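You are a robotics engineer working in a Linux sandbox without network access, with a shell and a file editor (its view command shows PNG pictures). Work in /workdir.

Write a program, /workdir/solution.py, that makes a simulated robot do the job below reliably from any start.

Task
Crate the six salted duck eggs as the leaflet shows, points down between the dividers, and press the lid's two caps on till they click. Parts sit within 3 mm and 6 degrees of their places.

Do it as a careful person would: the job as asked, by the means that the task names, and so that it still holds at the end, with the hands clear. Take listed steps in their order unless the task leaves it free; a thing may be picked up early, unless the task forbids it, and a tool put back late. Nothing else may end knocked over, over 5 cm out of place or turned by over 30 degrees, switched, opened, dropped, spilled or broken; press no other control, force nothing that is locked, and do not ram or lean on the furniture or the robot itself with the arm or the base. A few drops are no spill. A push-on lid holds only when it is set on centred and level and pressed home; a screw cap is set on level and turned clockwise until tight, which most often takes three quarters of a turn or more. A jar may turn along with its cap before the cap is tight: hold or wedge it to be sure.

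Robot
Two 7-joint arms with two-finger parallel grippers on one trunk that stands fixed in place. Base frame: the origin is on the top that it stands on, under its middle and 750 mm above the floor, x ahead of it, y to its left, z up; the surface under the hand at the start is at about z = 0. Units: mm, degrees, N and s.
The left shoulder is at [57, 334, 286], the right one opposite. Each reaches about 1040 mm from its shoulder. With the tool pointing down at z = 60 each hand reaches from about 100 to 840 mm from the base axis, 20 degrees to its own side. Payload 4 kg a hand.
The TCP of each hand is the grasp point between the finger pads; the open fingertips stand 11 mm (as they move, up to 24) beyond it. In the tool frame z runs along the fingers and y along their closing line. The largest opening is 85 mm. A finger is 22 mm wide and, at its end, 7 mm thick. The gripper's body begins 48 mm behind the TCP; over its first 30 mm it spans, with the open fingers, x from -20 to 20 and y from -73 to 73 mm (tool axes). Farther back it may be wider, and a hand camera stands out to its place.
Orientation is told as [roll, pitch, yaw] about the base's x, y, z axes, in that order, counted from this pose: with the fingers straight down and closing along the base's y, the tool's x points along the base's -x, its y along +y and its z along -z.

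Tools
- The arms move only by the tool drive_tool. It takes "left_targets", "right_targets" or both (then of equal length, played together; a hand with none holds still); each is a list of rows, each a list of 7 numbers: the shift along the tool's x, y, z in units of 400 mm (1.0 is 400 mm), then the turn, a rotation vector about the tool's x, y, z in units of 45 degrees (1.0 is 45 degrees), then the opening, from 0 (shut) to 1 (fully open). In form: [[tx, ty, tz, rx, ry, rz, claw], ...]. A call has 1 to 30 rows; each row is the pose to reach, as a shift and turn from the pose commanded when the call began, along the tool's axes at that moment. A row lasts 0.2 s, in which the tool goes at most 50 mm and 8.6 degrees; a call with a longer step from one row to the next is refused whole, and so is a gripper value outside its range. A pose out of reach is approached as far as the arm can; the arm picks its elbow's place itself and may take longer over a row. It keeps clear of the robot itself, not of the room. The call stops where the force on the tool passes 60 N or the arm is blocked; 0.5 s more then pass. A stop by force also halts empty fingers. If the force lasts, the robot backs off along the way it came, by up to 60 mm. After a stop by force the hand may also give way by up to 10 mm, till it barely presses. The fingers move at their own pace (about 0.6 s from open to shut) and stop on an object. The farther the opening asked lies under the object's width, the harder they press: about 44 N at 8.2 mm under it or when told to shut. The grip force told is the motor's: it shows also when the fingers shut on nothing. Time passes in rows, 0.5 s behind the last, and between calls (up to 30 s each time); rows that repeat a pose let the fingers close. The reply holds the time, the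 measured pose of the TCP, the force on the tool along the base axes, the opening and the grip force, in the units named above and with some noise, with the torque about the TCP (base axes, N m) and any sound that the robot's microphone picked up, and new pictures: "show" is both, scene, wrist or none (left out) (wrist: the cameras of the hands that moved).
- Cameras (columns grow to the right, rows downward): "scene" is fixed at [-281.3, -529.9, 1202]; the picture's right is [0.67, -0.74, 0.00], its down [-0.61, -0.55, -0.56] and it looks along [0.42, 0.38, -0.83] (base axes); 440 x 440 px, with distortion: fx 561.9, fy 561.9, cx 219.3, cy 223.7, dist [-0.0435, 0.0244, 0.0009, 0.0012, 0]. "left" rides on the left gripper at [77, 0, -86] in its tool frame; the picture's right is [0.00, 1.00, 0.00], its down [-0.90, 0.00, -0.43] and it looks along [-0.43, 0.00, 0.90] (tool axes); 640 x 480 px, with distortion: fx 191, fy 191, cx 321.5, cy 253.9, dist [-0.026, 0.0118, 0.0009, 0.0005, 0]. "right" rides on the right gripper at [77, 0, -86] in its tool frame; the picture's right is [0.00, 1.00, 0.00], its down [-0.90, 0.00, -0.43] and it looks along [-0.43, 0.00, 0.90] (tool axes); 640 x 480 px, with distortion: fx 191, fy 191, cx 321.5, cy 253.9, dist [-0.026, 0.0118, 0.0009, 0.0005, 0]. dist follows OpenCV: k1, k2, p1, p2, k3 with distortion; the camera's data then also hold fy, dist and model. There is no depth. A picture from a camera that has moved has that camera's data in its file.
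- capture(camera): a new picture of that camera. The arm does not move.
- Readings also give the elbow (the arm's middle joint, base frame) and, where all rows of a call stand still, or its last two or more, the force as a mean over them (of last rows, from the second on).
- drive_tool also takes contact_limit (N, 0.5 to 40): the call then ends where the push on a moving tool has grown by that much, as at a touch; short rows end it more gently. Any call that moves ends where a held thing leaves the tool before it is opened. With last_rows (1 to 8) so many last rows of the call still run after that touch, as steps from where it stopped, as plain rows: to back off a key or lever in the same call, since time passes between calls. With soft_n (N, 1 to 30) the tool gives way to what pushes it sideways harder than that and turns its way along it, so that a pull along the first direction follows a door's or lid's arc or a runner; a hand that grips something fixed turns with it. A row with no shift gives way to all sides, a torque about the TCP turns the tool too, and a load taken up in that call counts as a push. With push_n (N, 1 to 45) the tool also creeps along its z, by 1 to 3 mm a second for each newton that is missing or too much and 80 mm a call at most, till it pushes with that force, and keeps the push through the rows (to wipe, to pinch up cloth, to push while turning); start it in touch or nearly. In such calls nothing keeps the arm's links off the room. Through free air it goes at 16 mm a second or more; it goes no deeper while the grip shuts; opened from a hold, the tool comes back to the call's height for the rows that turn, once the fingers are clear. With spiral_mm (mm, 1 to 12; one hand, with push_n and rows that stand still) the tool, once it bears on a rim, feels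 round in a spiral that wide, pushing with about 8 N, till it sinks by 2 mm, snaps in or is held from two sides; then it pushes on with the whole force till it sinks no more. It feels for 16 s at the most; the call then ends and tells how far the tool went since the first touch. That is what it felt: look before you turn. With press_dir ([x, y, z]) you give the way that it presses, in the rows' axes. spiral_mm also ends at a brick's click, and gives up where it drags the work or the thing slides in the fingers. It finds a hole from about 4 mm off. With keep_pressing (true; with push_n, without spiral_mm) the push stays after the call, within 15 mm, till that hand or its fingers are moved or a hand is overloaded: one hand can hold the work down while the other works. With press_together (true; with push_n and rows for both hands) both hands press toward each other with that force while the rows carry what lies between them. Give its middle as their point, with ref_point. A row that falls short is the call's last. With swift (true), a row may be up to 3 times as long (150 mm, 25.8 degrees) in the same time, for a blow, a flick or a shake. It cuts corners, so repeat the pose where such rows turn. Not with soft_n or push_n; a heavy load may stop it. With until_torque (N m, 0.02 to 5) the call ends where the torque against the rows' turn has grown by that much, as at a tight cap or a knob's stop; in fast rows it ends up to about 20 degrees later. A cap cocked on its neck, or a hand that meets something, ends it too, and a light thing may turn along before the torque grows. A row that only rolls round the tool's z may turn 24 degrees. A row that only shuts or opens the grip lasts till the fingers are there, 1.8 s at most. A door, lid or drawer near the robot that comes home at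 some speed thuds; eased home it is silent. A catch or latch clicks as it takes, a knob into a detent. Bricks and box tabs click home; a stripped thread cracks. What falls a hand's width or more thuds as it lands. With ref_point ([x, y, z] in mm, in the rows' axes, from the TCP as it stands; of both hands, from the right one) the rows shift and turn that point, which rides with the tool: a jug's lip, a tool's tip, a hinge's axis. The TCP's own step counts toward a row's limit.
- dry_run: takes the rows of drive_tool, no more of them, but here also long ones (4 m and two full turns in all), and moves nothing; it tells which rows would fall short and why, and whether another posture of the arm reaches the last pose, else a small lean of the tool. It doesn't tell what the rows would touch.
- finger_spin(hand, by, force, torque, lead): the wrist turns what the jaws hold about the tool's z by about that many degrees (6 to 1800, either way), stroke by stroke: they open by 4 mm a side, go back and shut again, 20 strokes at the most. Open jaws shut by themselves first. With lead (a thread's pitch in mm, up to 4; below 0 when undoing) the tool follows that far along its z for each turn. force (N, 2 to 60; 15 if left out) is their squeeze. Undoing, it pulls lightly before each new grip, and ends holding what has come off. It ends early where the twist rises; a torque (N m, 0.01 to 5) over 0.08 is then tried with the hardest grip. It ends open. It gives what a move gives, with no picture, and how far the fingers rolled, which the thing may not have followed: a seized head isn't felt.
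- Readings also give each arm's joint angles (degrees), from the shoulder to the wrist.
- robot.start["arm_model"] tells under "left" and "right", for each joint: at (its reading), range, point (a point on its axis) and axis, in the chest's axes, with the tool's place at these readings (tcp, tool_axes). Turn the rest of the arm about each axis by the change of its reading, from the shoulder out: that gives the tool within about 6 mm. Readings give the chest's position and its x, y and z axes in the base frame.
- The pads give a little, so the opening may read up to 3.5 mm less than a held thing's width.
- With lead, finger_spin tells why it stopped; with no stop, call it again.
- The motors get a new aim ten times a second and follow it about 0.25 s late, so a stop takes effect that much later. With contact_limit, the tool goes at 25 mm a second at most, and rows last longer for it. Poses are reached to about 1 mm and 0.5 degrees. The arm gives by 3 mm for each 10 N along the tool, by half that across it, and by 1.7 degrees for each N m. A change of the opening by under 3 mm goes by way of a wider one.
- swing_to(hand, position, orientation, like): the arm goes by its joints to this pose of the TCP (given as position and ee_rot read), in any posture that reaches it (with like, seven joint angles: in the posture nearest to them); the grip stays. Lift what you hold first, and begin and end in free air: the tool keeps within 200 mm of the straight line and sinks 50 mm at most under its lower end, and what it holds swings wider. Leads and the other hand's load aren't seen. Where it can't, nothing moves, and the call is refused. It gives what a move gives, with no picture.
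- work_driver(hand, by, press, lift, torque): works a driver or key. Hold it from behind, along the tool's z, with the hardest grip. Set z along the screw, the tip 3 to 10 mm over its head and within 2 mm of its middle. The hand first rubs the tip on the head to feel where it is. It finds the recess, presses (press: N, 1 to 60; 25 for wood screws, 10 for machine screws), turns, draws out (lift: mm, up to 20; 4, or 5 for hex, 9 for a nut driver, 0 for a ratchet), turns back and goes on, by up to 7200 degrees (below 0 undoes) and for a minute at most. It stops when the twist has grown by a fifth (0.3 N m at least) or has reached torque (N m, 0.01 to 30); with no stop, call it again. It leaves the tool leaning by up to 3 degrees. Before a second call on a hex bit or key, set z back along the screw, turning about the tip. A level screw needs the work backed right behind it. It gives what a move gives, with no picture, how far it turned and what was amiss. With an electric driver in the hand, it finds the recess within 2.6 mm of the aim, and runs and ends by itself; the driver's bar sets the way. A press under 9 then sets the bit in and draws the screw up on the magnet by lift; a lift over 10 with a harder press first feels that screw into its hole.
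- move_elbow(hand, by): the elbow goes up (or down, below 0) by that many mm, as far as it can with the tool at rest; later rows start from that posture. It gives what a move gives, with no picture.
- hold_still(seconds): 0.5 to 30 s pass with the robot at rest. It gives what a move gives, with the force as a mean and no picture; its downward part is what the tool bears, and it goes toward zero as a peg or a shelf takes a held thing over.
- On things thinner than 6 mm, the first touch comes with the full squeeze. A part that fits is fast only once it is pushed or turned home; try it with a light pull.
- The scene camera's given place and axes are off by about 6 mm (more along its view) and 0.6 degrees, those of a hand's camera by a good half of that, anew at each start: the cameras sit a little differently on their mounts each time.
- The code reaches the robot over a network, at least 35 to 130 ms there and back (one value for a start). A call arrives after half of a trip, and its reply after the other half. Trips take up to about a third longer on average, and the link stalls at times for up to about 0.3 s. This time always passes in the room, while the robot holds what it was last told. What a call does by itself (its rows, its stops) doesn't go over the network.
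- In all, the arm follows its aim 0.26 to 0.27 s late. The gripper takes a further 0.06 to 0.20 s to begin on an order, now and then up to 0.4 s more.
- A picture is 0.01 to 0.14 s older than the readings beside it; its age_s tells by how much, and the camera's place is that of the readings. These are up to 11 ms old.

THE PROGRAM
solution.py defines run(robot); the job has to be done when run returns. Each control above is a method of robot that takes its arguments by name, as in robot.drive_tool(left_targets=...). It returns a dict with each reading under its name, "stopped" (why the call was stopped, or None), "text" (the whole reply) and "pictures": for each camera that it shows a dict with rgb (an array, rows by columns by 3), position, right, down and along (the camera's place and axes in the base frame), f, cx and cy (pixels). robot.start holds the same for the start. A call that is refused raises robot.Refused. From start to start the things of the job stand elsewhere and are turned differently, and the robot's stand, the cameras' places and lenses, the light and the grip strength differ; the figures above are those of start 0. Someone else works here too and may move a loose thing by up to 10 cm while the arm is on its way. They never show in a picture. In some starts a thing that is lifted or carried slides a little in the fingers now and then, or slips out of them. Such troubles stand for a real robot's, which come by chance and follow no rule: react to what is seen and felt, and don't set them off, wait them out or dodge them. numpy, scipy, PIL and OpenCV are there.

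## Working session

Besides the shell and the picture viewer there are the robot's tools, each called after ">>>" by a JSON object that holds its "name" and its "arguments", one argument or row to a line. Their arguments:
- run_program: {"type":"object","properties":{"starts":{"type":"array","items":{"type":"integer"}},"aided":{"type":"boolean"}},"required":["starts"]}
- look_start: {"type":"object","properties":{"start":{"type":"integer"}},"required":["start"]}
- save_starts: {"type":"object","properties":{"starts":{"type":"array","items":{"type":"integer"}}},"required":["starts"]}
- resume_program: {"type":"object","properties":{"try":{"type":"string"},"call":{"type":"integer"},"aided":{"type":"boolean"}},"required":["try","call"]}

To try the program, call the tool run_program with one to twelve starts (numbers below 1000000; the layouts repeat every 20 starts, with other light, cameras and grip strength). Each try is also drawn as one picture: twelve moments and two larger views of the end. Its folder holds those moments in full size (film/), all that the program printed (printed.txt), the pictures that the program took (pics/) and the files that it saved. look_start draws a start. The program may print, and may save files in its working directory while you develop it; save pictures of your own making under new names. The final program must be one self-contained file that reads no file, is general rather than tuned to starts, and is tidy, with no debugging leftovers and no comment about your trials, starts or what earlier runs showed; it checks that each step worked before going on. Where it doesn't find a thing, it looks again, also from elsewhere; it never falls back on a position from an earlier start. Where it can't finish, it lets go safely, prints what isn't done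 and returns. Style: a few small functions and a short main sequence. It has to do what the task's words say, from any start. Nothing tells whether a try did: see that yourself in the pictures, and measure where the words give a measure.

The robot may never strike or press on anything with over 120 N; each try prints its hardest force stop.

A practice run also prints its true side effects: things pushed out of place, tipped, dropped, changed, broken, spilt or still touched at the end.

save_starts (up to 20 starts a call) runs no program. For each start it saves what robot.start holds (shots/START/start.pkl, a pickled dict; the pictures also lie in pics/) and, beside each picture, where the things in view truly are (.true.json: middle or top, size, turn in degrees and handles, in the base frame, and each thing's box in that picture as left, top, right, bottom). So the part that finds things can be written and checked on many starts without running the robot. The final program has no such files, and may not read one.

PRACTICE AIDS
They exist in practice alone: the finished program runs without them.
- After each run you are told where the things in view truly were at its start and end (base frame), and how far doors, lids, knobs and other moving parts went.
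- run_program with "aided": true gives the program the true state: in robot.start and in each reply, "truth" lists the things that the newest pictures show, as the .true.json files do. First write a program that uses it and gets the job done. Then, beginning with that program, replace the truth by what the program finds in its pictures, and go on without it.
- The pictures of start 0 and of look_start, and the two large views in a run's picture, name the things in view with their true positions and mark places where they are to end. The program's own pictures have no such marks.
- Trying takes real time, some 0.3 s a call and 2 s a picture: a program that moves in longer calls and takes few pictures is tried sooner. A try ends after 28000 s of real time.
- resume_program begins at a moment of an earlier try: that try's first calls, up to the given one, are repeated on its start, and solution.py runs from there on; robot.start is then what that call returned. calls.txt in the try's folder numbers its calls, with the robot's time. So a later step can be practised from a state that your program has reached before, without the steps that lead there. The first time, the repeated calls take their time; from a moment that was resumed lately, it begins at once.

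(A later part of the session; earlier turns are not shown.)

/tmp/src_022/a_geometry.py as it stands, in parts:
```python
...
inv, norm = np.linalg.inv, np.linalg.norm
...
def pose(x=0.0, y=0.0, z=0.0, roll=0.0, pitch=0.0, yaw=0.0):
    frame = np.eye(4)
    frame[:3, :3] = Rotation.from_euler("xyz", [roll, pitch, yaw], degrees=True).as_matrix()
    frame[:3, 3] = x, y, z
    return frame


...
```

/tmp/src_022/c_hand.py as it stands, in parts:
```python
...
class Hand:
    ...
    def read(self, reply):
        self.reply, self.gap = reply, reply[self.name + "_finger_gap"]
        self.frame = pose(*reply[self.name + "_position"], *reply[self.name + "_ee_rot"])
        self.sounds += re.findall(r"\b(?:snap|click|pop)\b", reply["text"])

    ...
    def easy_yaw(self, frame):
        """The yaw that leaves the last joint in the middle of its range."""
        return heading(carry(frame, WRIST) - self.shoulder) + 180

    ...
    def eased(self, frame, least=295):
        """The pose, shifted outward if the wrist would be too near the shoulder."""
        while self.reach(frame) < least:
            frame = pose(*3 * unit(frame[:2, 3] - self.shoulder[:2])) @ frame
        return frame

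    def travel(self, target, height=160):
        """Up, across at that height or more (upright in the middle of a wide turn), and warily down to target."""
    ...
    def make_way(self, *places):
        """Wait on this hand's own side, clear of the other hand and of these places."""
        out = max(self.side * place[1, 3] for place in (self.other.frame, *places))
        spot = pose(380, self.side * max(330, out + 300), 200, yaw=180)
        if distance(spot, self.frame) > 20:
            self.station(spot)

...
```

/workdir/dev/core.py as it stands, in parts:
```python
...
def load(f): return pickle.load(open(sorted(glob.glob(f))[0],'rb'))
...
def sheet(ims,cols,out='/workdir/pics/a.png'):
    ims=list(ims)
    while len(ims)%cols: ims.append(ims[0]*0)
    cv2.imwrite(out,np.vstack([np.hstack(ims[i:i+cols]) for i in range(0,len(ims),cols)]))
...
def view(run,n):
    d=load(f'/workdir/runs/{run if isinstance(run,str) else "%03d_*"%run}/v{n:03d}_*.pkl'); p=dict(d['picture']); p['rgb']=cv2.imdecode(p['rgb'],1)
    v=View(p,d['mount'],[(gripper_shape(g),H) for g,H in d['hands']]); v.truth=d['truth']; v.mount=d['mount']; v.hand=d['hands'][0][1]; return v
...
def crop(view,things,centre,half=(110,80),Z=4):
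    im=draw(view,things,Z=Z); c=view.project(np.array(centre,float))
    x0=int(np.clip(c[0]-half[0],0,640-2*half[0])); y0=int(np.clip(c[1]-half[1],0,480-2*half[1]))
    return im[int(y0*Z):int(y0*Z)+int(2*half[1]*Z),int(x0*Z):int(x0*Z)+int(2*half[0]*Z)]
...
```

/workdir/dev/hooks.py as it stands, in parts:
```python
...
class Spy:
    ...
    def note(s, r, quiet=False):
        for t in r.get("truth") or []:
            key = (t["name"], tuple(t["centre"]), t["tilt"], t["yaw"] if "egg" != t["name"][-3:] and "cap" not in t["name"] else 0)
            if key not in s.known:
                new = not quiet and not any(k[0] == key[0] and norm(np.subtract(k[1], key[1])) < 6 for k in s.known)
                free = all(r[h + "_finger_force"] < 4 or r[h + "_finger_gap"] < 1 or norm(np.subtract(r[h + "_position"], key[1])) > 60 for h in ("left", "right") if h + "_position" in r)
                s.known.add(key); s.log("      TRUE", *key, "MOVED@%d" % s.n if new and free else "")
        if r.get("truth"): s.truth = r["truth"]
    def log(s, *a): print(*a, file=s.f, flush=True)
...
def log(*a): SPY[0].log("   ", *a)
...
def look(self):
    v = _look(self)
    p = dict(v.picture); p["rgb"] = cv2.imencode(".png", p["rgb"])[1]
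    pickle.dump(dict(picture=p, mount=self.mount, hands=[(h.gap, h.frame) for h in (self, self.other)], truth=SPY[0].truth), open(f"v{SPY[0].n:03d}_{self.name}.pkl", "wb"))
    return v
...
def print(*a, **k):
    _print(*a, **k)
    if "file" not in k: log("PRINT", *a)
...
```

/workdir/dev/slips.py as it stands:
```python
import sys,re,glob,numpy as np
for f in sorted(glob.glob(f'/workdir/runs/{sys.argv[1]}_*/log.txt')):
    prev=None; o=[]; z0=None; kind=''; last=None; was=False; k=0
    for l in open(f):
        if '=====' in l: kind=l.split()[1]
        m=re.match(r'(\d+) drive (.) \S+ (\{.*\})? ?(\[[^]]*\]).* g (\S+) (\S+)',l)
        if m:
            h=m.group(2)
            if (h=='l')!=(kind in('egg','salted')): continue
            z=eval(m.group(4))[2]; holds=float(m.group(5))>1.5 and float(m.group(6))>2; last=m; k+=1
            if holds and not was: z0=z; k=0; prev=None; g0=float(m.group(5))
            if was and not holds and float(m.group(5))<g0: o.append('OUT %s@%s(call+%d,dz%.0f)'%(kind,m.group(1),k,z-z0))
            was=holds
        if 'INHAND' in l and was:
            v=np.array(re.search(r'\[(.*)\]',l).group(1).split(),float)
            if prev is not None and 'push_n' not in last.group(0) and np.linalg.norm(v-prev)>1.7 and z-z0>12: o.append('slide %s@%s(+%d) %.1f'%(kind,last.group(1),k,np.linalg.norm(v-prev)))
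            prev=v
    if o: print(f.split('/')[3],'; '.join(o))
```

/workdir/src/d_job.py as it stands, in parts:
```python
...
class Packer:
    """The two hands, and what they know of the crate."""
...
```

>>> {"name": "run_program", "arguments": {
  "starts": [17,41,42,43,44,45,46,47,49,55,56,58],
  "aided": true
}}

```text
start 17: the program ran to its end; ended at 759 s after 418 calls; force stops 0; side effects: none; picture: runs/025_start17/film.png
truly, at the start (base frame, mm): egg crate middle [265.0, 133.0, 51.0], turned -113.0 degrees; salted duck egg middle [213.0, 459.0, 40.0], turned -82.0 degrees; salted duck egg middle [227.0, 360.0, 40.0], turned -82.0 degrees; salted duck egg middle [297.0, 471.0, 40.0], turned -82.0 degrees; salted duck egg middle [311.0, 372.0, 40.0], turned -82.0 degrees; salted duck egg middle [381.0, 482.0, 40.0], turned -82.0 degrees; salted duck egg middle [395.0, 383.0, 40.0], turned -82.0 degrees; long divider middle [245.0, -117.0, 29.0], turned -88.0 degrees; short divider middle [189.0, -93.0, 29.0], turned 2.0 degrees; short divider middle [193.0, -225.0, 29.0], turned 2.0 degrees; slatted lid middle [391.0, -153.0, 43.0], turned -88.0 degrees; post cap middle [243.0, -242.0, 18.0], turned -88.0 degrees; post cap middle [289.0, -266.0, 18.0], turned -88.0 degrees; egg board middle [319.0, 423.0, 15.0], turned -82.0 degrees; egg crate leaflet middle [595.0, 159.0, 133.0], turned -90.0 degrees; crate parts board middle [321.0, -155.0, 15.0], turned -88.0 degrees
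truly, at the end (base frame, mm): egg crate middle [265.0, 135.0, 51.0], turned -114.0 degrees; salted duck egg middle [292.0, 123.0, 43.0], turned 9.0 degrees; salted duck egg middle [268.0, 70.0, 43.0], turned 63.0 degrees; salted duck egg middle [238.0, 147.0, 44.0], turned -168.0 degrees; salted duck egg middle [316.0, 175.0, 44.0], turned -19.0 degrees; salted duck egg middle [262.0, 200.0, 43.0], turned 96.0 degrees; salted duck egg middle [215.0, 94.0, 44.0], turned -167.0 degrees; long divider middle [266.0, 134.0, 30.0], turned -114.0 degrees; short divider middle [253.0, 108.0, 30.0], turned 66.0 degrees; short divider middle [278.0, 161.0, 30.0], turned 66.0 degrees; slatted lid middle [265.0, 135.0, 76.0], turned -115.0 degrees; post cap middle [306.0, 224.0, 98.0], turned -38.0 degrees; post cap middle [225.0, 46.0, 98.0], turned -68.0 degrees; egg board middle [320.0, 423.0, 15.0], turned -82.0 degrees; crate parts board middle [319.0, -155.0, 15.0], turned -88.0 degrees; egg crate leaflet middle [595.0, 159.0, 133.0], turned -90.0 degrees
The crate is packed and both caps have clicked.

start 41: the program crashed; ended at 98 s after 37 calls; force stops 0; side effects: asin long is still touched; picture: runs/025_start41/film.png
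truly, at the start (base frame, mm): egg crate middle [296.0, 2.0, 51.0], turned -76.0 degrees; salted duck egg middle [277.0, 339.0, 40.0], turned -93.0 degrees; salted duck egg middle [273.0, 239.0, 40.0], turned -93.0 degrees; salted duck egg middle [362.0, 335.0, 40.0], turned -93.0 degrees; salted duck egg middle [357.0, 235.0, 40.0], turned -93.0 degrees; salted duck egg middle [447.0, 331.0, 40.0], turned -93.0 degrees; salted duck egg middle [442.0, 231.0, 40.0], turned -93.0 degrees; long divider middle [287.0, -266.0, 29.0], turned -90.0 degrees; short divider middle [232.0, -239.0, 29.0], turned 0.0 degrees; short divider middle [231.0, -371.0, 29.0], turned 0.0 degrees; slatted lid middle [431.0, -307.0, 43.0], turned -90.0 degrees; post cap middle [281.0, -391.0, 18.0], turned -90.0 degrees; post cap middle [325.0, -416.0, 18.0], turned -90.0 degrees; crate parts board middle [361.0, -306.0, 15.0], turned -90.0 degrees; egg crate leaflet middle [650.0, 22.0, 133.0], turned -90.0 degrees; egg board middle [375.0, 285.0, 15.0], turned -93.0 degrees
truly, at the end (base frame, mm): egg crate middle [382.0, -33.0, 51.0], turned -78.0 degrees; salted duck egg middle [273.0, 239.0, 40.0], turned -93.0 degrees; salted duck egg middle [362.0, 335.0, 40.0], turned -93.0 degrees; salted duck egg middle [357.0, 235.0, 40.0], turned -93.0 degrees; salted duck egg middle [447.0, 331.0, 40.0], turned -93.0 degrees; salted duck egg middle [442.0, 231.0, 40.0], turned -93.0 degrees; long divider middle [383.0, -36.0, 74.0], turned -78.0 degrees; short divider middle [232.0, -239.0, 29.0], turned 0.0 degrees; short divider middle [231.0, -371.0, 29.0], turned 0.0 degrees; slatted lid middle [431.0, -307.0, 43.0], turned -90.0 degrees; post cap middle [281.0, -391.0, 18.0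], turned -90.0 degrees; post cap middle [325.0, -416.0, 18.0], turned -90.0 degrees; egg crate leaflet middle [650.0, 22.0, 133.0], turned -90.0 degrees; crate parts board middle [361.0, -306.0, 15.0], turned -90.0 degrees; egg board middle [375.0, 285.0, 15.0], turned -93.0 degrees; meal box back wall middle [412.0, -5.0, -328.0], turned to -0.0 degrees (shut 90.0, open 0.0)
truly, parts that move: meal box back wall turns from 90 (shut) to 0 (open) degrees: -0 at the start, -0 to -0 on the way, -0 at the end
Traceback (most recent call last):
  File "solution.py", line 889, in run
    _run(SPY[0])
    ~~~~^^^^^^^^
  File "solution.py", line 808, in run
    packer.pack(kind)
    ~~~~~~~~~~~^^^^^^
  File "solution.py", line 872, in pack
    log("=====", kind.name); _pack(self, kind)
                             ~~~~~^^^^^^^^^^^^
  File "solution.py", line 775, in pack
    self.persist(self.insert, kind)
    ~~~~~~~~~~~~^^^^^^^^^^^^^^^^^^^
  File "solution.py", line 611, in persist
    return action(*arguments)
  File "solution.py", line 737, in insert
    hand.other.watch(hover, kind.slant)
    ~~~~~~~~~~~~~~~~^^^^^^^^^^^^^^^^^^^
  File "solution.py", line 496, in watch
    self.travel(aside)
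    ~~~~~~~~~~~^^^^^^^
  File "solution.py", line 450, in travel
    across = self.move(*(self.eased(pose(*stop), least) for stop in stops))
  File "solution.py", line 404, in move
    return all(self.drive(path[k:k + 30], options) for k in range(0, len(path), 30))
  File "solution.py", line 404, in <genexpr>
    return all(self.drive(path[k:k + 30], options) for k in range(0, len(path), 30))
               ~~~~~~~~~~^^^^^^^^^^^^^^^^^^^^^^^^^
  File "solution.py", line 392, in drive
    self.read(self.robot.drive_tool(**{self.name + "_targets": rows}, **options))
              ~~~~~~~~~~~~~~~~~~~~~^^^^^^^^^^^^^^^^^^^^^^^^^^^^^^^^^^^^^^^^^^^^^
  File "solution.py", line 845, in call
    s.note(r)
    ~~~~~~^^^
  File "solution.py", line 826, in note
    key = (t["name"], tuple(t["centre"]), t["tilt"], t["yaw"] if "egg" != t["name"][-3:] and "cap" not in t["name"] else 0)
                                          ~^^^^^^^^
KeyError: 'tilt'

start 42: the program ran to its end; ended at 657 s after 394 calls; force stops 0; side effects: none; picture: runs/025_start42/film.png
truly, at the start (base frame, mm): egg crate middle [344.0, 5.0, 51.0], turned 62.0 degrees; salted duck egg middle [268.0, 328.0, 40.0], turned -92.0 degrees; salted duck egg middle [264.0, 228.0, 40.0], turned -92.0 degrees; salted duck egg middle [353.0, 325.0, 40.0], turned -92.0 degrees; salted duck egg middle [349.0, 225.0, 40.0], turned -92.0 degrees; salted duck egg middle [438.0, 322.0, 40.0], turned -92.0 degrees; salted duck egg middle [434.0, 222.0, 40.0], turned -92.0 degrees; long divider middle [305.0, -255.0, 29.0], turned -90.0 degrees; short divider middle [250.0, -229.0, 29.0], turned 0.0 degrees; short divider middle [250.0, -361.0, 29.0], turned 0.0 degrees; slatted lid middle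 [450.0, -295.0, 43.0], turned -90.0 degrees; post cap middle [301.0, -398.0, 18.0], turned 63.0 degrees; post cap middle [345.0, -405.0, 18.0], turned -90.0 degrees; egg crate leaflet middle [646.0, 9.0, 133.0], turned -90.0 degrees; egg board middle [366.0, 274.0, 15.0], turned -92.0 degrees; crate parts board middle [380.0, -295.0, 15.0], turned -90.0 degrees
truly, at the end (base frame, mm): egg crate middle [341.0, 6.0, 51.0], turned 61.0 degrees; salted duck egg middle [338.0, -59.0, 43.0], turned -148.0 degrees; salted duck egg middle [366.0, -9.0, 43.0], turned -59.0 degrees; salted duck egg middle [395.0, 42.0, 44.0], turned -167.0 degrees; salted duck egg middle [286.0, -30.0, 43.0], turned -149.0 degrees; salted duck egg middle [315.0, 20.0, 44.0], turned -78.0 degrees; salted duck egg middle [343.0, 71.0, 43.0], turned -59.0 degrees; long divider middle [341.0, 6.0, 30.0], turned 61.0 degrees; short divider middle [327.0, -20.0, 30.0], turned 61.0 degrees; short divider middle [356.0, 31.0, 30.0], turned 61.0 degrees; slatted lid middle [340.0, 6.0, 76.0], turned -120.0 degrees; post cap middle [389.0, 91.0, 98.0], turned -103.0 degrees; post cap middle [292.0, -80.0, 98.0], turned -29.0 degrees; crate parts board middle [380.0, -295.0, 15.0], turned -90.0 degrees; egg board middle [366.0, 275.0, 15.0], turned -92.0 degrees; egg crate leaflet middle [646.0, 9.0, 133.0], turned -90.0 degrees
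The crate is packed and both caps have clicked.

start 43: the program ran to its end; ended at 672 s after 393 calls; force stops 0; side effects: none; picture: runs/025_start43/film.png
truly, at the start (base frame, mm): egg crate middle [349.0, 114.0, 51.0], turned -125.0 degrees; salted duck egg middle [275.0, 437.0, 40.0], turned -92.0 degrees; salted duck egg middle [270.0, 338.0, 40.0], turned -92.0 degrees; salted duck egg middle [360.0, 434.0, 40.0], turned -92.0 degrees; salted duck egg middle [355.0, 334.0, 40.0], turned -92.0 degrees; salted duck egg middle [444.0, 430.0, 40.0], turned -92.0 degrees; salted duck egg middle [440.0, 330.0, 40.0], turned -92.0 degrees; long divider middle [288.0, -173.0, 29.0], turned -96.0 degrees; short divider middle [236.0, -142.0, 29.0], turned -6.0 degrees; short divider middle [223.0, -273.0, 29.0], turned -6.0 degrees; slatted lid middle [430.0, -216.0, 43.0], turned -91.0 degrees; post cap middle [270.0, -297.0, 18.0], turned -96.0 degrees; post cap middle [313.0, -327.0, 18.0], turned -96.0 degrees; egg crate leaflet middle [646.0, 109.0, 133.0], turned -90.0 degrees; crate parts board middle [358.0, -221.0, 15.0], turned -96.0 degrees; egg board middle [372.0, 383.0, 15.0], turned -92.0 degrees
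truly, at the end (base frame, mm): egg crate middle [416.0, 111.0, 51.0], turned -126.0 degrees; salted duck egg middle [440.0, 94.0, 44.0], turned 34.0 degrees; salted duck egg middle [473.0, 141.0, 44.0], turned -55.0 degrees; salted duck egg middle [426.0, 176.0, 43.0], turned -96.0 degrees; salted duck egg middle [406.0, 47.0, 44.0], turned -90.0 degrees; salted duck egg middle [392.0, 128.0, 43.0], turned -95.0 degrees; salted duck egg middle [358.0, 81.0, 44.0], turned -170.0 degrees; long divider middle [416.0, 111.0, 30.0], turned -126.0 degrees; short divider middle [399.0, 87.0, 30.0], turned 54.0 degrees; short divider middle [433.0, 134.0, 30.0], turned 54.0 degrees; slatted lid middle [416.0, 112.0, 76.0], turned -126.0 degrees; post cap middle [473.0, 191.0, 98.0], turned -41.0 degrees; post cap middle [359.0, 32.0, 98.0], turned -178.0 degrees; egg board middle [373.0, 385.0, 15.0], turned -93.0 degrees; crate parts board middle [359.0, -221.0, 15.0], turned -96.0 degrees; egg crate leaflet middle [646.0, 109.0, 133.0], turned -90.0 degrees
The crate is packed and both caps have clicked.

start 44: the program ran to its end; ended at 693 s after 416 calls; force stops 0; side effects: none; picture: runs/025_start44/film.png
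truly, at the start (base frame, mm): egg crate middle [330.0, 1.0, 51.0], turned -100.0 degrees; salted duck egg middle [261.0, 359.0, 40.0], turned -93.0 degrees; salted duck egg middle [256.0, 260.0, 40.0], turned -93.0 degrees; salted duck egg middle [346.0, 355.0, 40.0], turned -93.0 degrees; salted duck egg middle [341.0, 255.0, 40.0], turned -93.0 degrees; salted duck egg middle [431.0, 350.0, 40.0], turned -93.0 degrees; salted duck egg middle [426.0, 251.0, 40.0], turned -93.0 degrees; long divider middle [281.0, -265.0, 29.0], turned -96.0 degrees; short divider middle [229.0, -233.0, 29.0], turned -6.0 degrees; short divider middle [214.0, -365.0, 29.0], turned -6.0 degrees; slatted lid middle [421.0, -321.0, 43.0], turned -96.0 degrees; post cap middle [262.0, -389.0, 18.0], turned -96.0 degrees; post cap middle [304.0, -419.0, 18.0], turned -96.0 degrees; egg crate leaflet middle [646.0, 9.0, 133.0], turned -90.0 degrees; crate parts board middle [351.0, -313.0, 15.0], turned -96.0 degrees; egg board middle [359.0, 304.0, 15.0], turned -93.0 degrees
truly, at the end (base frame, mm): egg crate middle [327.0, 2.0, 51.0], turned -100.0 degrees; salted duck egg middle [346.0, -60.0, 43.0], turned -131.0 degrees; salted duck egg middle [356.0, -3.0, 43.0], turned -40.0 degrees; salted duck egg middle [288.0, -50.0, 44.0], turned -153.0 degrees; salted duck egg middle [366.0, 54.0, 43.0], turned -132.0 degrees; salted duck egg middle [308.0, 64.0, 44.0], turned -59.0 degrees; salted duck egg middle [298.0, 7.0, 43.0], turned -40.0 degrees; short divider middle [323.0, -27.0, 30.0], turned 80.0 degrees; short divider middle [333.0, 30.0, 30.0], turned -100.0 degrees; slatted lid middle [327.0, 2.0, 76.0], turned -100.0 degrees; post cap middle [344.0, 98.0, 98.0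], turned -166.0 degrees; post cap middle [310.0, -95.0, 98.0], turned 104.0 degrees; egg board middle [358.0, 305.0, 15.0], turned -93.0 degrees; crate parts board middle [351.0, -313.0, 15.0], turned -96.0 degrees; egg crate leaflet middle [646.0, 9.0, 133.0], turned -90.0 degrees
The crate is packed and both caps have clicked.

start 45: the program ran to its end; ended at 683 s after 391 calls; force stops 0; side effects: none; picture: runs/025_start45/film.png
truly, at the start (base frame, mm): egg crate middle [291.0, 125.0, 51.0], turned -73.0 degrees; salted duck egg middle [230.0, 465.0, 40.0], turned -90.0 degrees; salted duck egg middle [230.0, 365.0, 40.0], turned -90.0 degrees; salted duck egg middle [315.0, 465.0, 40.0], turned -90.0 degrees; salted duck egg middle [315.0, 365.0, 40.0], turned -90.0 degrees; salted duck egg middle [400.0, 465.0, 40.0], turned -90.0 degrees; salted duck egg middle [400.0, 365.0, 40.0], turned -90.0 degrees; long divider middle [243.0, -123.0, 29.0], turned -89.0 degrees; short divider middle [188.0, -98.0, 29.0], turned 1.0 degrees; short divider middle [190.0, -230.0, 29.0], turned 1.0 degrees; slatted lid middle [389.0, -160.0, 43.0], turned -89.0 degrees; post cap middle [240.0, -248.0, 18.0], turned -89.0 degrees; post cap middle [299.0, -278.0, 18.0], turned -156.0 degrees; egg board middle [330.0, 415.0, 15.0], turned -90.0 degrees; egg crate leaflet middle [596.0, 159.0, 133.0], turned -90.0 degrees; crate parts board middle [319.0, -162.0, 15.0], turned -89.0 degrees
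truly, at the end (base frame, mm): egg crate middle [288.0, 123.0, 51.0], turned -73.0 degrees; salted duck egg middle [276.0, 59.0, 44.0], turned 61.0 degrees; salted duck egg middle [333.0, 76.0, 44.0], turned -89.0 degrees; salted duck egg middle [260.0, 115.0, 44.0], turned 115.0 degrees; salted duck egg middle [316.0, 132.0, 43.0], turned 17.0 degrees; salted duck egg middle [243.0, 171.0, 43.0], turned -44.0 degrees; salted duck egg middle [299.0, 188.0, 44.0], turned -121.0 degrees; long divider middle [288.0, 124.0, 30.0], turned -73.0 degrees; short divider middle [297.0, 96.0, 30.0], turned 107.0 degrees; short divider middle [280.0, 151.0, 30.0], turned 107.0 degrees; slatted lid middle [287.0, 123.0, 76.0], turned -73.0 degrees; post cap middle [260.0, 217.0, 98.0], turned -178.0 degrees; post cap middle [316.0, 29.0, 98.0], turned 127.0 degrees; egg board middle [330.0, 414.0, 15.0], turned -90.0 degrees; crate parts board middle [319.0, -162.0, 15.0], turned -89.0 degrees; egg crate leaflet middle [596.0, 159.0, 133.0], turned -90.0 degrees
The crate is packed and both caps have clicked.

start 46: the program ran to its end; ended at 657 s after 355 calls; force stops 0; side effects: none; picture: runs/025_start46/film.png
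truly, at the start (base frame, mm): egg crate middle [294.0, 33.0, 51.0], turned -98.0 degrees; salted duck egg middle [219.0, 358.0, 40.0], turned -92.0 degrees; salted duck egg middle [216.0, 258.0, 40.0], turned -92.0 degrees; salted duck egg middle [304.0, 355.0, 40.0], turned -92.0 degrees; salted duck egg middle [301.0, 255.0, 40.0], turned -92.0 degrees; salted duck egg middle [389.0, 352.0, 40.0], turned -92.0 degrees; salted duck egg middle [386.0, 252.0, 40.0], turned -92.0 degrees; long divider middle [221.0, -272.0, 29.0], turned -87.0 degrees; short divider middle [165.0, -249.0, 29.0], turned 3.0 degrees; short divider middle [171.0, -381.0, 29.0], turned 3.0 degrees; slatted lid middle [368.0, -305.0, 43.0], turned -87.0 degrees; post cap middle [222.0, -397.0, 18.0], turned -87.0 degrees; post cap middle [268.0, -420.0, 18.0], turned -87.0 degrees; egg crate leaflet middle [596.0, 9.0, 133.0], turned -90.0 degrees; egg board middle [318.0, 304.0, 15.0], turned -92.0 degrees; crate parts board middle [298.0, -308.0, 15.0], turned -87.0 degrees
truly, at the end (base frame, mm): egg crate middle [292.0, 33.0, 51.0], turned -97.0 degrees; salted duck egg middle [314.0, -28.0, 43.0], turned -96.0 degrees; salted duck egg middle [255.0, -21.0, 43.0], turned -37.0 degrees; salted duck egg middle [321.0, 30.0, 43.0], turned 83.0 degrees; salted duck egg middle [328.0, 87.0, 44.0], turned 2.0 degrees; salted duck egg middle [262.0, 37.0, 43.0], turned 112.0 degrees; salted duck egg middle [269.0, 94.0, 43.0], turned -36.0 degrees; long divider middle [292.0, 33.0, 30.0], turned -97.0 degrees; short divider middle [288.0, 5.0, 30.0], turned 83.0 degrees; short divider middle [296.0, 62.0, 30.0], turned -97.0 degrees; slatted lid middle [292.0, 33.0, 76.0], turned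 -97.0 degrees; post cap middle [304.0, 130.0, 98.0], turned -135.0 degrees; post cap middle [280.0, -64.0, 98.0], turned 129.0 degrees; egg board middle [318.0, 305.0, 15.0], turned -92.0 degrees; crate parts board middle [297.0, -308.0, 15.0], turned -87.0 degrees; egg crate leaflet middle [596.0, 9.0, 133.0], turned -90.0 degrees
The crate is packed and both caps have clicked.

start 47: the program ran to its end; ended at 650 s after 394 calls; force stops 0; side effects: none; picture: runs/025_start47/film.png
truly, at the start (base frame, mm): egg crate middle [291.0, 10.0, 51.0], turned -73.0 degrees; salted duck egg middle [268.0, 314.0, 40.0], turned -87.0 degrees; salted duck egg middle [272.0, 214.0, 40.0], turned -87.0 degrees; salted duck egg middle [353.0, 317.0, 40.0], turned -87.0 degrees; salted duck egg middle [357.0, 217.0, 40.0], turned -87.0 degrees; salted duck egg middle [438.0, 321.0, 40.0], turned -87.0 degrees; salted duck egg middle [442.0, 221.0, 40.0], turned -87.0 degrees; long divider middle [305.0, -255.0, 29.0], turned -90.0 degrees; short divider middle [250.0, -229.0, 29.0], turned 0.0 degrees; short divider middle [250.0, -361.0, 29.0], turned 0.0 degrees; slatted lid middle [450.0, -295.0, 43.0], turned -90.0 degrees; post cap middle [300.0, -380.0, 18.0], turned -90.0 degrees; post cap middle [345.0, -405.0, 18.0], turned -90.0 degrees; crate parts board middle [380.0, -295.0, 15.0], turned -90.0 degrees; egg board middle [370.0, 268.0, 15.0], turned -88.0 degrees; egg crate leaflet middle [650.0, 22.0, 133.0], turned -90.0 degrees
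truly, at the end (base frame, mm): egg crate middle [290.0, 7.0, 51.0], turned -73.0 degrees; salted duck egg middle [336.0, -40.0, 43.0], turned -105.0 degrees; salted duck egg middle [319.0, 15.0, 44.0], turned -120.0 degrees; salted duck egg middle [262.0, -2.0, 43.0], turned 168.0 degrees; salted duck egg middle [302.0, 71.0, 44.0], turned -111.0 degrees; salted duck egg middle [245.0, 54.0, 43.0], turned 167.0 degrees; long divider middle [291.0, 7.0, 30.0], turned 107.0 degrees; short divider middle [300.0, -21.0, 30.0], turned 107.0 degrees; short divider middle [282.0, 34.0, 30.0], turned 107.0 degrees; slatted lid middle [290.0, 7.0, 76.0], turned -73.0 degrees; post cap middle [261.0, 101.0, 98.0], turned -133.0 degrees; post cap middle [319.0, -87.0, 98.0], turned -28.0 degrees; crate parts board middle [381.0, -295.0, 15.0], turned -90.0 degrees; egg board middle [370.0, 266.0, 15.0], turned -87.0 degrees; egg crate leaflet middle [650.0, 22.0, 133.0], turned -90.0 degrees
The crate is packed and both caps have clicked.

start 49: the program ran to its end; ended at 546 s after 334 calls; force stops 0; side effects: none; picture: runs/025_start49/film.png
truly, at the start (base frame, mm): egg crate middle [281.0, -11.0, 51.0], turned -67.0 degrees; salted duck egg middle [267.0, 359.0, 40.0], turned -90.0 degrees; salted duck egg middle [266.0, 259.0, 40.0], turned -90.0 degrees; salted duck egg middle [352.0, 359.0, 40.0], turned -90.0 degrees; salted duck egg middle [351.0, 259.0, 40.0], turned -90.0 degrees; salted duck egg middle [437.0, 358.0, 40.0], turned -90.0 degrees; salted duck egg middle [436.0, 258.0, 40.0], turned -90.0 degrees; long divider middle [277.0, -262.0, 29.0], turned -91.0 degrees; short divider middle [223.0, -235.0, 29.0], turned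 -1.0 degrees; short divider middle [220.0, -366.0, 29.0], turned -1.0 degrees; slatted lid middle [421.0, -305.0, 43.0], turned -91.0 degrees; post cap middle [269.0, -387.0, 18.0], turned -91.0 degrees; post cap middle [308.0, -427.0, 18.0], turned -88.0 degrees; crate parts board middle [351.0, -303.0, 15.0], turned -91.0 degrees; egg crate leaflet middle [633.0, 31.0, 133.0], turned -89.0 degrees; egg board middle [367.0, 309.0, 15.0], turned -90.0 degrees
truly, at the end (base frame, mm): egg crate middle [279.0, -12.0, 51.0], turned -67.0 degrees; salted duck egg middle [266.0, 360.0, 40.0], turned -90.0 degrees; salted duck egg middle [329.0, -53.0, 43.0], turned -96.0 degrees; salted duck egg middle [292.0, 320.0, 31.0], turned -14.0 degrees; salted duck egg middle [252.0, -23.0, 43.0], turned 176.0 degrees; salted duck egg middle [275.0, -77.0, 44.0], turned -115.0 degrees; salted duck egg middle [306.0, 0.0, 43.0], turned -95.0 degrees; long divider middle [279.0, -12.0, 30.0], turned -67.0 degrees; short divider middle [291.0, -38.0, 30.0], turned 113.0 degrees; short divider middle [268.0, 15.0, 30.0], turned -67.0 degrees; slatted lid middle [422.0, -305.0, 43.0], turned -91.0 degrees; post cap middle [270.0, -387.0, 18.0], turned -91.0 degrees; post cap middle [309.0, -427.0, 18.0], turned -88.0 degrees; egg board middle [366.0, 310.0, 15.0], turned -90.0 degrees; crate parts board middle [352.0, -303.0, 15.0], turned -91.0 degrees; egg crate leaflet middle [633.0, 31.0, 133.0], turned -89.0 degrees
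Trying again: the left hand was stopped on its way
Trying again: no egg is to be seen
Trying again: no egg is to be seen
Trying again: no egg is to be seen
Trying again: no egg is to be seen
Trying again: no egg is to be seen
Stopped: no egg is to be seen. Not done: egg, egg, lid, cap, cap

start 55: the program ran to its end; ended at 687 s after 406 calls; force stops 0; side effects: none; picture: runs/025_start55/film.png
truly, at the start (base frame, mm): egg crate middle [297.0, 50.0, 51.0], turned -116.0 degrees; salted duck egg middle [274.0, 401.0, 40.0], turned -93.0 degrees; salted duck egg middle [269.0, 301.0, 40.0], turned -93.0 degrees; salted duck egg middle [359.0, 397.0, 40.0], turned -93.0 degrees; salted duck egg middle [354.0, 297.0, 40.0], turned -93.0 degrees; salted duck egg middle [444.0, 393.0, 40.0], turned -93.0 degrees; salted duck egg middle [439.0, 293.0, 40.0], turned -93.0 degrees; long divider middle [273.0, -219.0, 29.0], turned -85.0 degrees; short divider middle [216.0, -198.0, 29.0], turned 5.0 degrees; short divider middle [226.0, -329.0, 29.0], turned 5.0 degrees; slatted lid middle [420.0, -248.0, 43.0], turned -85.0 degrees; post cap middle [278.0, -344.0, 18.0], turned -85.0 degrees; post cap middle [324.0, -366.0, 18.0], turned -85.0 degrees; egg board middle [372.0, 347.0, 15.0], turned -93.0 degrees; egg crate leaflet middle [647.0, 91.0, 133.0], turned -91.0 degrees; crate parts board middle [351.0, -253.0, 15.0], turned -85.0 degrees
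truly, at the end (base frame, mm): egg crate middle [299.0, 49.0, 51.0], turned -116.0 degrees; salted duck egg middle [325.0, 36.0, 44.0], turned 40.0 degrees; salted duck egg middle [300.0, -16.0, 43.0], turned -146.0 degrees; salted duck egg middle [247.0, 10.0, 43.0], turned -178.0 degrees; salted duck egg middle [351.0, 87.0, 44.0], turned -171.0 degrees; salted duck egg middle [298.0, 114.0, 43.0], turned -86.0 degrees; salted duck egg middle [273.0, 61.0, 44.0], turned -79.0 degrees; long divider middle [299.0, 49.0, 30.0], turned -116.0 degrees; short divider middle [286.0, 23.0, 30.0], turned 64.0 degrees; short divider middle [311.0, 75.0, 30.0], turned 64.0 degrees; slatted lid middle [300.0, 48.0, 76.0], turned -116.0 degrees; post cap middle [343.0, 137.0, 98.0], turned -142.0 degrees; post cap middle [256.0, -39.0, 98.0], turned -143.0 degrees; crate parts board middle [351.0, -253.0, 15.0], turned -86.0 degrees; egg board middle [373.0, 346.0, 15.0], turned -93.0 degrees; folded yellow t-shirt middle [242.0, -680.0, 31.0], turned -89.0 degrees
The crate is packed and both caps have clicked.

start 56: the program ran to its end; ended at 662 s after 377 calls; force stops 0; side effects: none; picture: runs/025_start56/film.png
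truly, at the start (base frame, mm): egg crate middle [348.0, 10.0, 51.0], turned -79.0 degrees; salted duck egg middle [265.0, 324.0, 40.0], turned -86.0 degrees; salted duck egg middle [271.0, 224.0, 40.0], turned -86.0 degrees; salted duck egg middle [350.0, 330.0, 40.0], turned -86.0 degrees; salted duck egg middle [356.0, 230.0, 40.0], turned -86.0 degrees; salted duck egg middle [435.0, 335.0, 40.0], turned -86.0 degrees; salted duck egg middle [441.0, 235.0, 40.0], turned -86.0 degrees; long divider middle [287.0, -255.0, 29.0], turned -97.0 degrees; short divider middle [236.0, -222.0, 29.0], turned -7.0 degrees; short divider middle [221.0, -354.0, 29.0], turned -7.0 degrees; slatted lid middle [427.0, -311.0, 43.0], turned -97.0 degrees; post cap middle [268.0, -378.0, 18.0], turned -97.0 degrees; post cap middle [309.0, -416.0, 18.0], turned -29.0 degrees; egg crate leaflet middle [646.0, 9.0, 133.0], turned -90.0 degrees; crate parts board middle [357.0, -303.0, 15.0], turned -97.0 degrees; egg board middle [368.0, 281.0, 15.0], turned -86.0 degrees
truly, at the end (base frame, mm): egg crate middle [349.0, 8.0, 51.0], turned -78.0 degrees; salted duck egg middle [390.0, -43.0, 43.0], turned -108.0 degrees; salted duck egg middle [332.0, -54.0, 44.0], turned 32.0 degrees; salted duck egg middle [378.0, 14.0, 44.0], turned -117.0 degrees; salted duck egg middle [320.0, 2.0, 43.0], turned 161.0 degrees; salted duck egg middle [366.0, 71.0, 44.0], turned -114.0 degrees; salted duck egg middle [309.0, 59.0, 43.0], turned 162.0 degrees; long divider middle [350.0, 8.0, 30.0], turned -78.0 degrees; short divider middle [356.0, -20.0, 30.0], turned 102.0 degrees; short divider middle [344.0, 36.0, 30.0], turned -79.0 degrees; slatted lid middle [350.0, 8.0, 76.0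], turned -78.0 degrees; post cap middle [330.0, 104.0, 98.0], turned -159.0 degrees; post cap middle [369.0, -88.0, 98.0], turned -93.0 degrees; crate parts board middle [358.0, -303.0, 15.0], turned -97.0 degrees; egg board middle [369.0, 279.0, 15.0], turned -86.0 degrees; egg crate leaflet middle [646.0, 9.0, 133.0], turned -90.0 degrees
The crate is packed and both caps have clicked.

start 58: the program ran to its end; ended at 687 s after 418 calls; force stops 0; side effects: none; picture: runs/025_start58/film.png
truly, at the start (base frame, mm): egg crate middle [293.0, 21.0, 51.0], turned -73.0 degrees; salted duck egg middle [270.0, 340.0, 40.0], turned -94.0 degrees; salted duck egg middle [263.0, 240.0, 40.0], turned -94.0 degrees; salted duck egg middle [355.0, 334.0, 40.0], turned -94.0 degrees; salted duck egg middle [347.0, 234.0, 40.0], turned -94.0 degrees; salted duck egg middle [440.0, 327.0, 40.0], turned -94.0 degrees; salted duck egg middle [432.0, 228.0, 40.0], turned -94.0 degrees; long divider middle [294.0, -262.0, 29.0], turned -87.0 degrees; short divider middle [238.0, -239.0, 29.0], turned 3.0 degrees; short divider middle [245.0, -371.0, 29.0], turned 3.0 degrees; slatted lid middle [441.0, -294.0, 43.0], turned -87.0 degrees; post cap middle [296.0, -387.0, 18.0], turned -87.0 degrees; post cap middle [342.0, -410.0, 18.0], turned -87.0 degrees; egg crate leaflet middle [646.0, 9.0, 133.0], turned -90.0 degrees; egg board middle [366.0, 283.0, 15.0], turned -94.0 degrees; crate parts board middle [371.0, -298.0, 15.0], turned -87.0 degrees
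truly, at the end (base frame, mm): egg crate middle [383.0, -3.0, 51.0], turned -75.0 degrees; salted duck egg middle [427.0, -52.0, 44.0], turned -100.0 degrees; salted duck egg middle [370.0, -66.0, 43.0], turned 165.0 degrees; salted duck egg middle [412.0, 4.0, 44.0], turned -130.0 degrees; salted duck egg middle [355.0, -10.0, 43.0], turned 165.0 degrees; salted duck egg middle [397.0, 61.0, 43.0], turned -136.0 degrees; salted duck egg middle [340.0, 46.0, 44.0], turned 159.0 degrees; long divider middle [384.0, -3.0, 30.0], turned -75.0 degrees; short divider middle [391.0, -31.0, 30.0], turned 105.0 degrees; short divider middle [377.0, 25.0, 30.0], turned 105.0 degrees; slatted lid middle [384.0, -3.0, 76.0], turned -76.0 degrees; post cap middle [359.0, 92.0, 98.0], turned -136.0 degrees; post cap middle [408.0, -98.0, 98.0], turned -41.0 degrees; crate parts board middle [371.0, -298.0, 15.0], turned -87.0 degrees; egg board middle [367.0, 282.0, 15.0], turned -94.0 degrees; egg crate leaflet middle [646.0, 9.0, 133.0], turned -90.0 degrees
Trying again: the short divider is not in the fingers
The crate is packed and both caps have clicked.
```

```bash
cd /workdir && sed -i 's/        for t in r.get("truth") or \[\]:/        if r.get("truth"): r["truth"] = [t for t in r["truth"] if "tilt" in t]\n&/' dev/hooks.py; dev/S 25 | sed -E 's/\| j1[^|]*\| j1[^|]*//; s/\| low.*//' | cut -c1-230; python3 dev/slips.py 025;  grep -B6 -A3 "left the tool" runs/025_start49/log.txt | sed -E 's/ j \[[^]]*\]//' | cut -c1-200
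```

```text
025_start17 | tilts 13.6/13 1.4/1 26.1/25 6.7/7 10.7/9 1.7/2 2.0/1 6.9/7 0.9/1 6.7/6 0.4/1 1.8/1 
   FINAL 1/0 1/0 1/0 0/0 1/2 1/1 0/1 1/2 0/1 0/0 1/0 1/0
025_start41 | tilts  
025_start42 | tilts 9.0/9 0.2/0 13.9/14 1.9/2 0.4/0 5.1/6 2.3/2 1.5/2 12.0/11 2.3/2 
   FINAL 0/0 1/0 1/0 1/2 1/1 1/0 1/3 1/0 0/1 1/0 2/0 1/0
025_start43 | tilts 11.7/10 1.7/2 3.7/2 0.5/2 13.5/13 0.2/1 2.2/2 1.9/2 3.8/4 1.0/1 
   FINAL 0/0 0/0 1/0 1/0 1/3 0/1 1/2 1/1 1/3 1/0 1/0 1/0
025_start44 | tilts 13.9/13 1.8/2 10.9/10 2.1/2 11.7/10 1.5/2 7.2/8 0.1/1 12.0/11 1.1/1 3.6/3 1.4/0 
   FINAL 0/0 1/0 1/0 1/1 0/2 0/1 0/0 1/2 0/0 0/0 1/0 0/0
025_start45 | tilts 11.4/12 1.3/1 11.2/11 3.8/4 0.6/2 1.5/1 3.6/5 1.0/1 0.6/0 1.0/0 
   FINAL 1/0 1/0 1/0 1/1 1/1 1/0 0/1 1/1 1/0 1/0 1/0 1/0
025_start46 | tilts 2.9/3 3.7/5 0.1/2 2.2/3 2.8/3 2.1/2 1.8/1 
   FINAL 0/0 1/0 1/0 1/1 1/3 1/3 1/3 1/1 0/2 0/0 0/0 0/0
025_start47 | tilts 6.1/7 1.1/2 5.0/5 0.8/1 2.5/3 9.8/9 1.9/1 0.8/0 10.3/10 1.3/1 
   FINAL 1/0 1/0 2/0 0/0 1/1 0/1 1/2 1/1 1/2 0/0 0/0 0/0
025_start49 | tilts 4.7/5 2.1/2 7.5/6 0.7/2 7.5/8 0.6/0 10.4/11 1.7/1 
   151 drive l 304.8  [336.3, 232.4, 174.9] [-0.5, 0.2, 172.4]  g 39.2 0.1 j [38, 8, 21, 125, -3, 46, -7] stopped in row 7 (left hand): the held thing left the tool
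   @151 Trying again: the left hand was stopped on its way
   @283 Trying again: no egg is to be seen
   @293 Trying again: no egg is to be seen
   @303 Trying again: no egg is to be seen
   @313 Trying again: no egg is to be seen
   @323 Trying again: no egg is to be seen
   @333 Stopped: no egg is to be seen. Not done: egg, egg, lid, cap, cap
   FINAL 0/0 0/0 1/0 58/3 58/0 1/3 1/0 1/1 1/1 328/0 473/0 300/0
025_start55 | tilts 4.8/5 1.9/2 2.2/2 16.3/13 1.7/2 1.1/1 10.5/10 1.7/2 12.6/12 3.7/4 1.3/1 
   FINAL 0/0 1/0 0/0 0/1 1/3 1/2 1/2 0/2 0/1 1/0 1/0 0/0
025_start56 | tilts 11.5/12 0.1/1 13.9/13 0.7/1 1.6/1 3.2/2 7.5/7 0.5/0 0.9/1 
   FINAL 1/0 1/0 1/0 1/0 1/0 0/1 1/1 1/3 0/1 1/0 1/0 0/0
025_start58 | tilts 10.1/10 1.2/1 9.2/9 0.4/1 2.8/3 14.8/14 0.7/1 9.4/9 0.9/1 12.9/12 1.0/1 
   @62 Trying again: the short divider is not in the fingers
   FINAL 1/0 2/0 0/0 1/1 1/1 1/0 1/2 1/0 1/3 1/0 1/0 0/0
025_start42 slide long@35(+3) 2.5; slide cap@387(+7) 3.2
025_start46 slide cap@348(+8) 1.8
025_start49 slide short@87(+2) 3.4; OUT egg@151(call+2,dz117)
025_start58 slide cap@402(+2) 3.0
      TRUE salted duck egg (352.0, 360.0, 40.0) 0 0 
      TRUE egg board (367.0, 310.0, 15.0) 0 -90.0 
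      INHAND salted duck egg [  0.3  -0.1 -17.9] 0
150 drive l 302.8  [353.3, 360.3, 97.3] [0.1, 0.3, -179.8] F [-0.3, 0.2, -0.1] g 45.5 36.5
      TRUE salted duck egg (353.0, 360.0, 80.0) 0 0 
      INHAND salted duck egg [  0.4   0.3 -17.3] 0
151 drive l 304.8  [336.3, 232.4, 174.9] [-0.5, 0.2, 172.4] F [-0.3, 0.0, -0.1] g 39.2 0.1 stopped in row 7 (left hand): the held thing left the tool; the commanded pose is now the measured one
      TRUE salted duck egg (292.0, 320.0, 30.0) 91 0 MOVED@151
    PRINT Trying again: the left hand was stopped on its way
152 drive l 306.2  [299.3, 289.8, 230.9] [0.3, -11.9, -179.9] F [0.3, 0.1, 0.0] g 36.6 0.0
```

```bash
cd /workdir && cp -r src /tmp/src_025 && cat > dev/x_round.py <<'E'


def run(robot):
    p = Packer(robot); p.left.opening = p.right.opening = 85
    old = json.load(open("/workdir/dev/fallen.json")) if False else FALLEN
    crate = robot.capture(camera="scene")["truth"]; c = [t for t in crate if t["name"] == "egg crate"][0]["centre"]
    d = min(old, key=lambda d: norm(np.subtract(d["crate"], c)))
    p.left.mount, p.right.mount = np.array(d["mounts"])
    for name, centre in d["things"]:
        hand = p.left if centre[1] > 50 else p.right; place = pose(*centre)
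        hand.other.make_way(place); log("ROUND", name, centre)
        for twist in (-90, 0, 90):
            try: hand.travel(hand.eased(pose(*place[:2, 3], 150, yaw=hand.easy_yaw(place) + twist) @ pose(-25)), 150); hand.look()
            except Trouble as t: log(t)
E
python3 - <<'E' >> dev/x_round.py
exec(open('/workdir/dev/core.py').read())
import re
out=[]
for s in (0,12,5):
    fs=sorted(glob.glob(f'/workdir/runs/024_start{s}/v*.pkl'))[-8:]
    T=[(m.group(1),eval(m.group(2)),int(m.group(3))) for l in open(f'/workdir/runs/024_start{s}/log.txt') if (m:=re.search(r'END (.*) (\[.*\]) (\d+)',l))]
    out.append(dict(crate=T[0][1],mounts=[load(fs[k])['mount'].tolist() for k in (0,4)],things=[(n,c) for n,c,t in T if t>5 and c[0]>100 and 'shirt' not in n and not (s==5 and ('lid' in n or 'div' in n))]))
print('\nFALLEN =',out)
E
dev/B dev/x_round.py
```

```text
(no output)
```

>>> {"name": "resume_program", "arguments": {
  "try": "024_start0",
  "call": 177,
  "aided": true
}}

```text
start 0: the program ran to its end; ended at 448 s after 56 calls; force stops 0; side effects: asin egg3 was dropped, not set down; asin egg5 was dropped, not set down; asin egg4 was dropped, not set down; asin egg0 was dropped, not set down; asin egg2 was dropped, not set down; picture: runs/026_start0/film.png
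truly, at the start (base frame, mm): egg crate middle [281.0, 41.0, 51.0], turned -94.0 degrees; salted duck egg middle [225.0, 384.0, 40.0], turned -94.0 degrees; salted duck egg middle [219.0, 284.0, 40.0], turned -94.0 degrees; salted duck egg middle [310.0, 378.0, 40.0], turned -94.0 degrees; salted duck egg middle [303.0, 279.0, 40.0], turned -94.0 degrees; salted duck egg middle [395.0, 373.0, 40.0], turned -94.0 degrees; salted duck egg middle [388.0, 273.0, 40.0], turned -94.0 degrees; long divider middle [255.0, -205.0, 29.0], turned -90.0 degrees; short divider middle [200.0, -179.0, 29.0], turned 0.0 degrees; short divider middle [200.0, -311.0, 29.0], turned 0.0 degrees; slatted lid middle [400.0, -245.0, 43.0], turned -90.0 degrees; post cap middle [250.0, -330.0, 18.0], turned -90.0 degrees; post cap middle [295.0, -355.0, 18.0], turned -90.0 degrees; egg crate leaflet middle [596.0, 59.0, 133.0], turned -90.0 degrees; egg board middle [322.0, 328.0, 15.0], turned -94.0 degrees; crate parts board middle [330.0, -245.0, 15.0], turned -90.0 degrees
truly, at the end (base frame, mm): egg crate middle [281.0, 40.0, 51.0], turned -94.0 degrees; salted duck egg middle [214.0, 330.0, 30.0], turned -59.0 degrees; salted duck egg middle [218.0, 284.0, 40.0], turned -92.0 degrees; salted duck egg middle [341.0, 335.0, 31.0], turned 2.0 degrees; salted duck egg middle [359.0, 184.0, 22.0], turned 72.0 degrees; salted duck egg middle [297.0, 180.0, 22.0], turned -67.0 degrees; salted duck egg middle [-34.0, 135.0, 22.0], turned -115.0 degrees; long divider middle [289.0, -196.0, 10.0], turned -91.0 degrees; short divider middle [228.0, -85.0, 8.0], turned 86.0 degrees; short divider middle [229.0, -136.0, 20.0], turned -81.0 degrees; slatted lid middle [340.0, -115.0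, 62.0], turned -101.0 degrees; post cap middle [189.0, -261.0, 19.0], turned 92.0 degrees; post cap middle [293.0, -308.0, 18.0], turned -113.0 degrees; crate parts board middle [331.0, -245.0, 15.0], turned -90.0 degrees; egg board middle [322.0, 327.0, 15.0], turned -94.0 degrees; egg crate leaflet middle [596.0, 59.0, 133.0], turned -90.0 degrees
```

>>> {"name": "resume_program", "arguments": {
  "try": "024_start12",
  "call": 154,
  "aided": true
}}

```text
start 12: the program ran to its end; ended at 404 s after 44 calls; force stops 0; side effects: none; picture: runs/027_start12/film.png
truly, at the start (base frame, mm): egg crate middle [273.0, -49.0, 51.0], turned 21.0 degrees; salted duck egg middle [276.0, 271.0, 40.0], turned -89.0 degrees; salted duck egg middle [278.0, 171.0, 40.0], turned -89.0 degrees; salted duck egg middle [361.0, 273.0, 40.0], turned -89.0 degrees; salted duck egg middle [363.0, 173.0, 40.0], turned -89.0 degrees; salted duck egg middle [446.0, 274.0, 40.0], turned -89.0 degrees; salted duck egg middle [448.0, 174.0, 40.0], turned -89.0 degrees; long divider middle [298.0, -321.0, 29.0], turned -90.0 degrees; short divider middle [243.0, -295.0, 29.0], turned 0.0 degrees; short divider middle [243.0, -427.0, 29.0], turned 0.0 degrees; slatted lid middle [443.0, -361.0, 43.0], turned -90.0 degrees; post cap middle [293.0, -446.0, 18.0], turned -90.0 degrees; post cap middle [338.0, -471.0, 18.0], turned -90.0 degrees; crate parts board middle [373.0, -361.0, 15.0], turned -90.0 degrees; egg board middle [377.0, 223.0, 15.0], turned -89.0 degrees; egg crate leaflet middle [646.0, -41.0, 133.0], turned -90.0 degrees
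truly, at the end (base frame, mm): egg crate middle [273.0, -49.0, 51.0], turned 21.0 degrees; salted duck egg middle [276.0, 272.0, 40.0], turned -89.0 degrees; salted duck egg middle [278.0, 171.0, 40.0], turned -89.0 degrees; salted duck egg middle [298.0, 231.0, 30.0], turned 7.0 degrees; salted duck egg middle [389.0, 80.0, 22.0], turned 171.0 degrees; salted duck egg middle [446.0, 275.0, 40.0], turned -89.0 degrees; salted duck egg middle [448.0, 175.0, 40.0], turned -89.0 degrees; long divider middle [275.0, -256.0, 17.0], turned -91.0 degrees; short divider middle [284.0, -149.0, 2.0], turned -83.0 degrees; short divider middle [201.0, -267.0, 8.0], turned -180.0 degrees; slatted lid middle [360.0, -207.0, 60.0], turned -26.0 degrees; post cap middle [370.0, -327.0, 18.0], turned -121.0 degrees; post cap middle [309.0, -401.0, 18.0], turned -61.0 degrees; crate parts board middle [373.0, -361.0, 15.0], turned -90.0 degrees; egg board middle [377.0, 223.0, 15.0], turned -89.0 degrees; egg crate leaflet middle [646.0, -41.0, 133.0], turned -90.0 degrees
```

>>> {"name": "resume_program", "arguments": {
  "try": "024_start5",
  "call": 184,
  "aided": true
}}

```text
start 5: the program ran to its end; ended at 448 s after 39 calls; force stops 0; side effects: asin egg3 was dropped, not set down; asin egg5 was dropped, not set down; asin egg1 was dropped, not set down; picture: runs/028_start5/film.png
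truly, at the start (base frame, mm): egg crate middle [291.0, 125.0, 51.0], turned -73.0 degrees; salted duck egg middle [230.0, 465.0, 40.0], turned -90.0 degrees; salted duck egg middle [230.0, 365.0, 40.0], turned -90.0 degrees; salted duck egg middle [315.0, 465.0, 40.0], turned -90.0 degrees; salted duck egg middle [315.0, 365.0, 40.0], turned -90.0 degrees; salted duck egg middle [400.0, 465.0, 40.0], turned -90.0 degrees; salted duck egg middle [400.0, 365.0, 40.0], turned -90.0 degrees; long divider middle [243.0, -123.0, 29.0], turned -89.0 degrees; short divider middle [188.0, -97.0, 29.0], turned 1.0 degrees; short divider middle [190.0, -229.0, 29.0], turned 1.0 degrees; slatted lid middle [389.0, -160.0, 43.0], turned -89.0 degrees; post cap middle [240.0, -248.0, 18.0], turned -89.0 degrees; post cap middle [299.0, -278.0, 18.0], turned -156.0 degrees; crate parts board middle [319.0, -161.0, 15.0], turned -89.0 degrees; egg crate leaflet middle [595.0, 159.0, 133.0], turned -90.0 degrees; egg board middle [330.0, 415.0, 15.0], turned -90.0 degrees
truly, at the end (base frame, mm): egg crate middle [291.0, 123.0, 51.0], turned -73.0 degrees; salted duck egg middle [231.0, 408.0, 33.0], turned -120.0 degrees; salted duck egg middle [499.0, 348.0, 39.0], turned -57.0 degrees; salted duck egg middle [283.0, 147.0, 38.0], turned 169.0 degrees; salted duck egg middle [274.0, 283.0, 23.0], turned -31.0 degrees; salted duck egg middle [381.0, 322.0, 31.0], turned -174.0 degrees; salted duck egg middle [192.0, 241.0, 22.0], turned -143.0 degrees; long divider middle [281.0, 60.0, 48.0], turned -65.0 degrees; short divider middle [219.0, -72.0, 16.0], turned 17.0 degrees; short divider middle [190.0, -228.0, 29.0], turned 1.0 degrees; slatted lid middle [333.0, -8.0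, 81.0], turned -85.0 degrees; post cap middle [243.0, -238.0, 18.0], turned -105.0 degrees; post cap middle [299.0, -278.0, 18.0], turned -156.0 degrees; egg board middle [329.0, 417.0, 15.0], turned -90.0 degrees; crate parts board middle [319.0, -161.0, 15.0], turned -89.0 degrees; egg crate leaflet middle [598.0, 159.0, 133.0], turned -91.0 degrees
```

```bash
cd /workdir && cat >> dev/core.py <<'E'
import re,sys
def rounds(pat='02[678]'):
    R=[]
    for f in sorted(glob.glob(f'/workdir/runs/{pat}_*/log.txt')):
        for l in open(f):
            if m:=re.search(r'ROUND (.*) (\[.*\])',l): R.append((f.split('/')[3],m.group(1),np.array(eval(m.group(2))),[]))
            elif re.search('capture (left|right)',l): R[-1][3].append(int(l.split()[0]))
    return R
E
python3 - <<'E'
exec(open('/workdir/dev/core.py').read())
ims=[]
for run,name,c,ns in rounds():
    if 'lid' in name: continue
    if 'egg' in name and len(ims)>=3 and c[0] not in (298,231): continue
    for n in ns:
        v=view(run,n); h=30 if 'cap' in name else 60 if 'egg' in name else 80
        ims.append(crop(v,[],c,half=(h,h*3//4+ (h==30)*.5),Z=240/(2*h))[:180])
sheet(ims,6)
E
```

```text
(no output)
```

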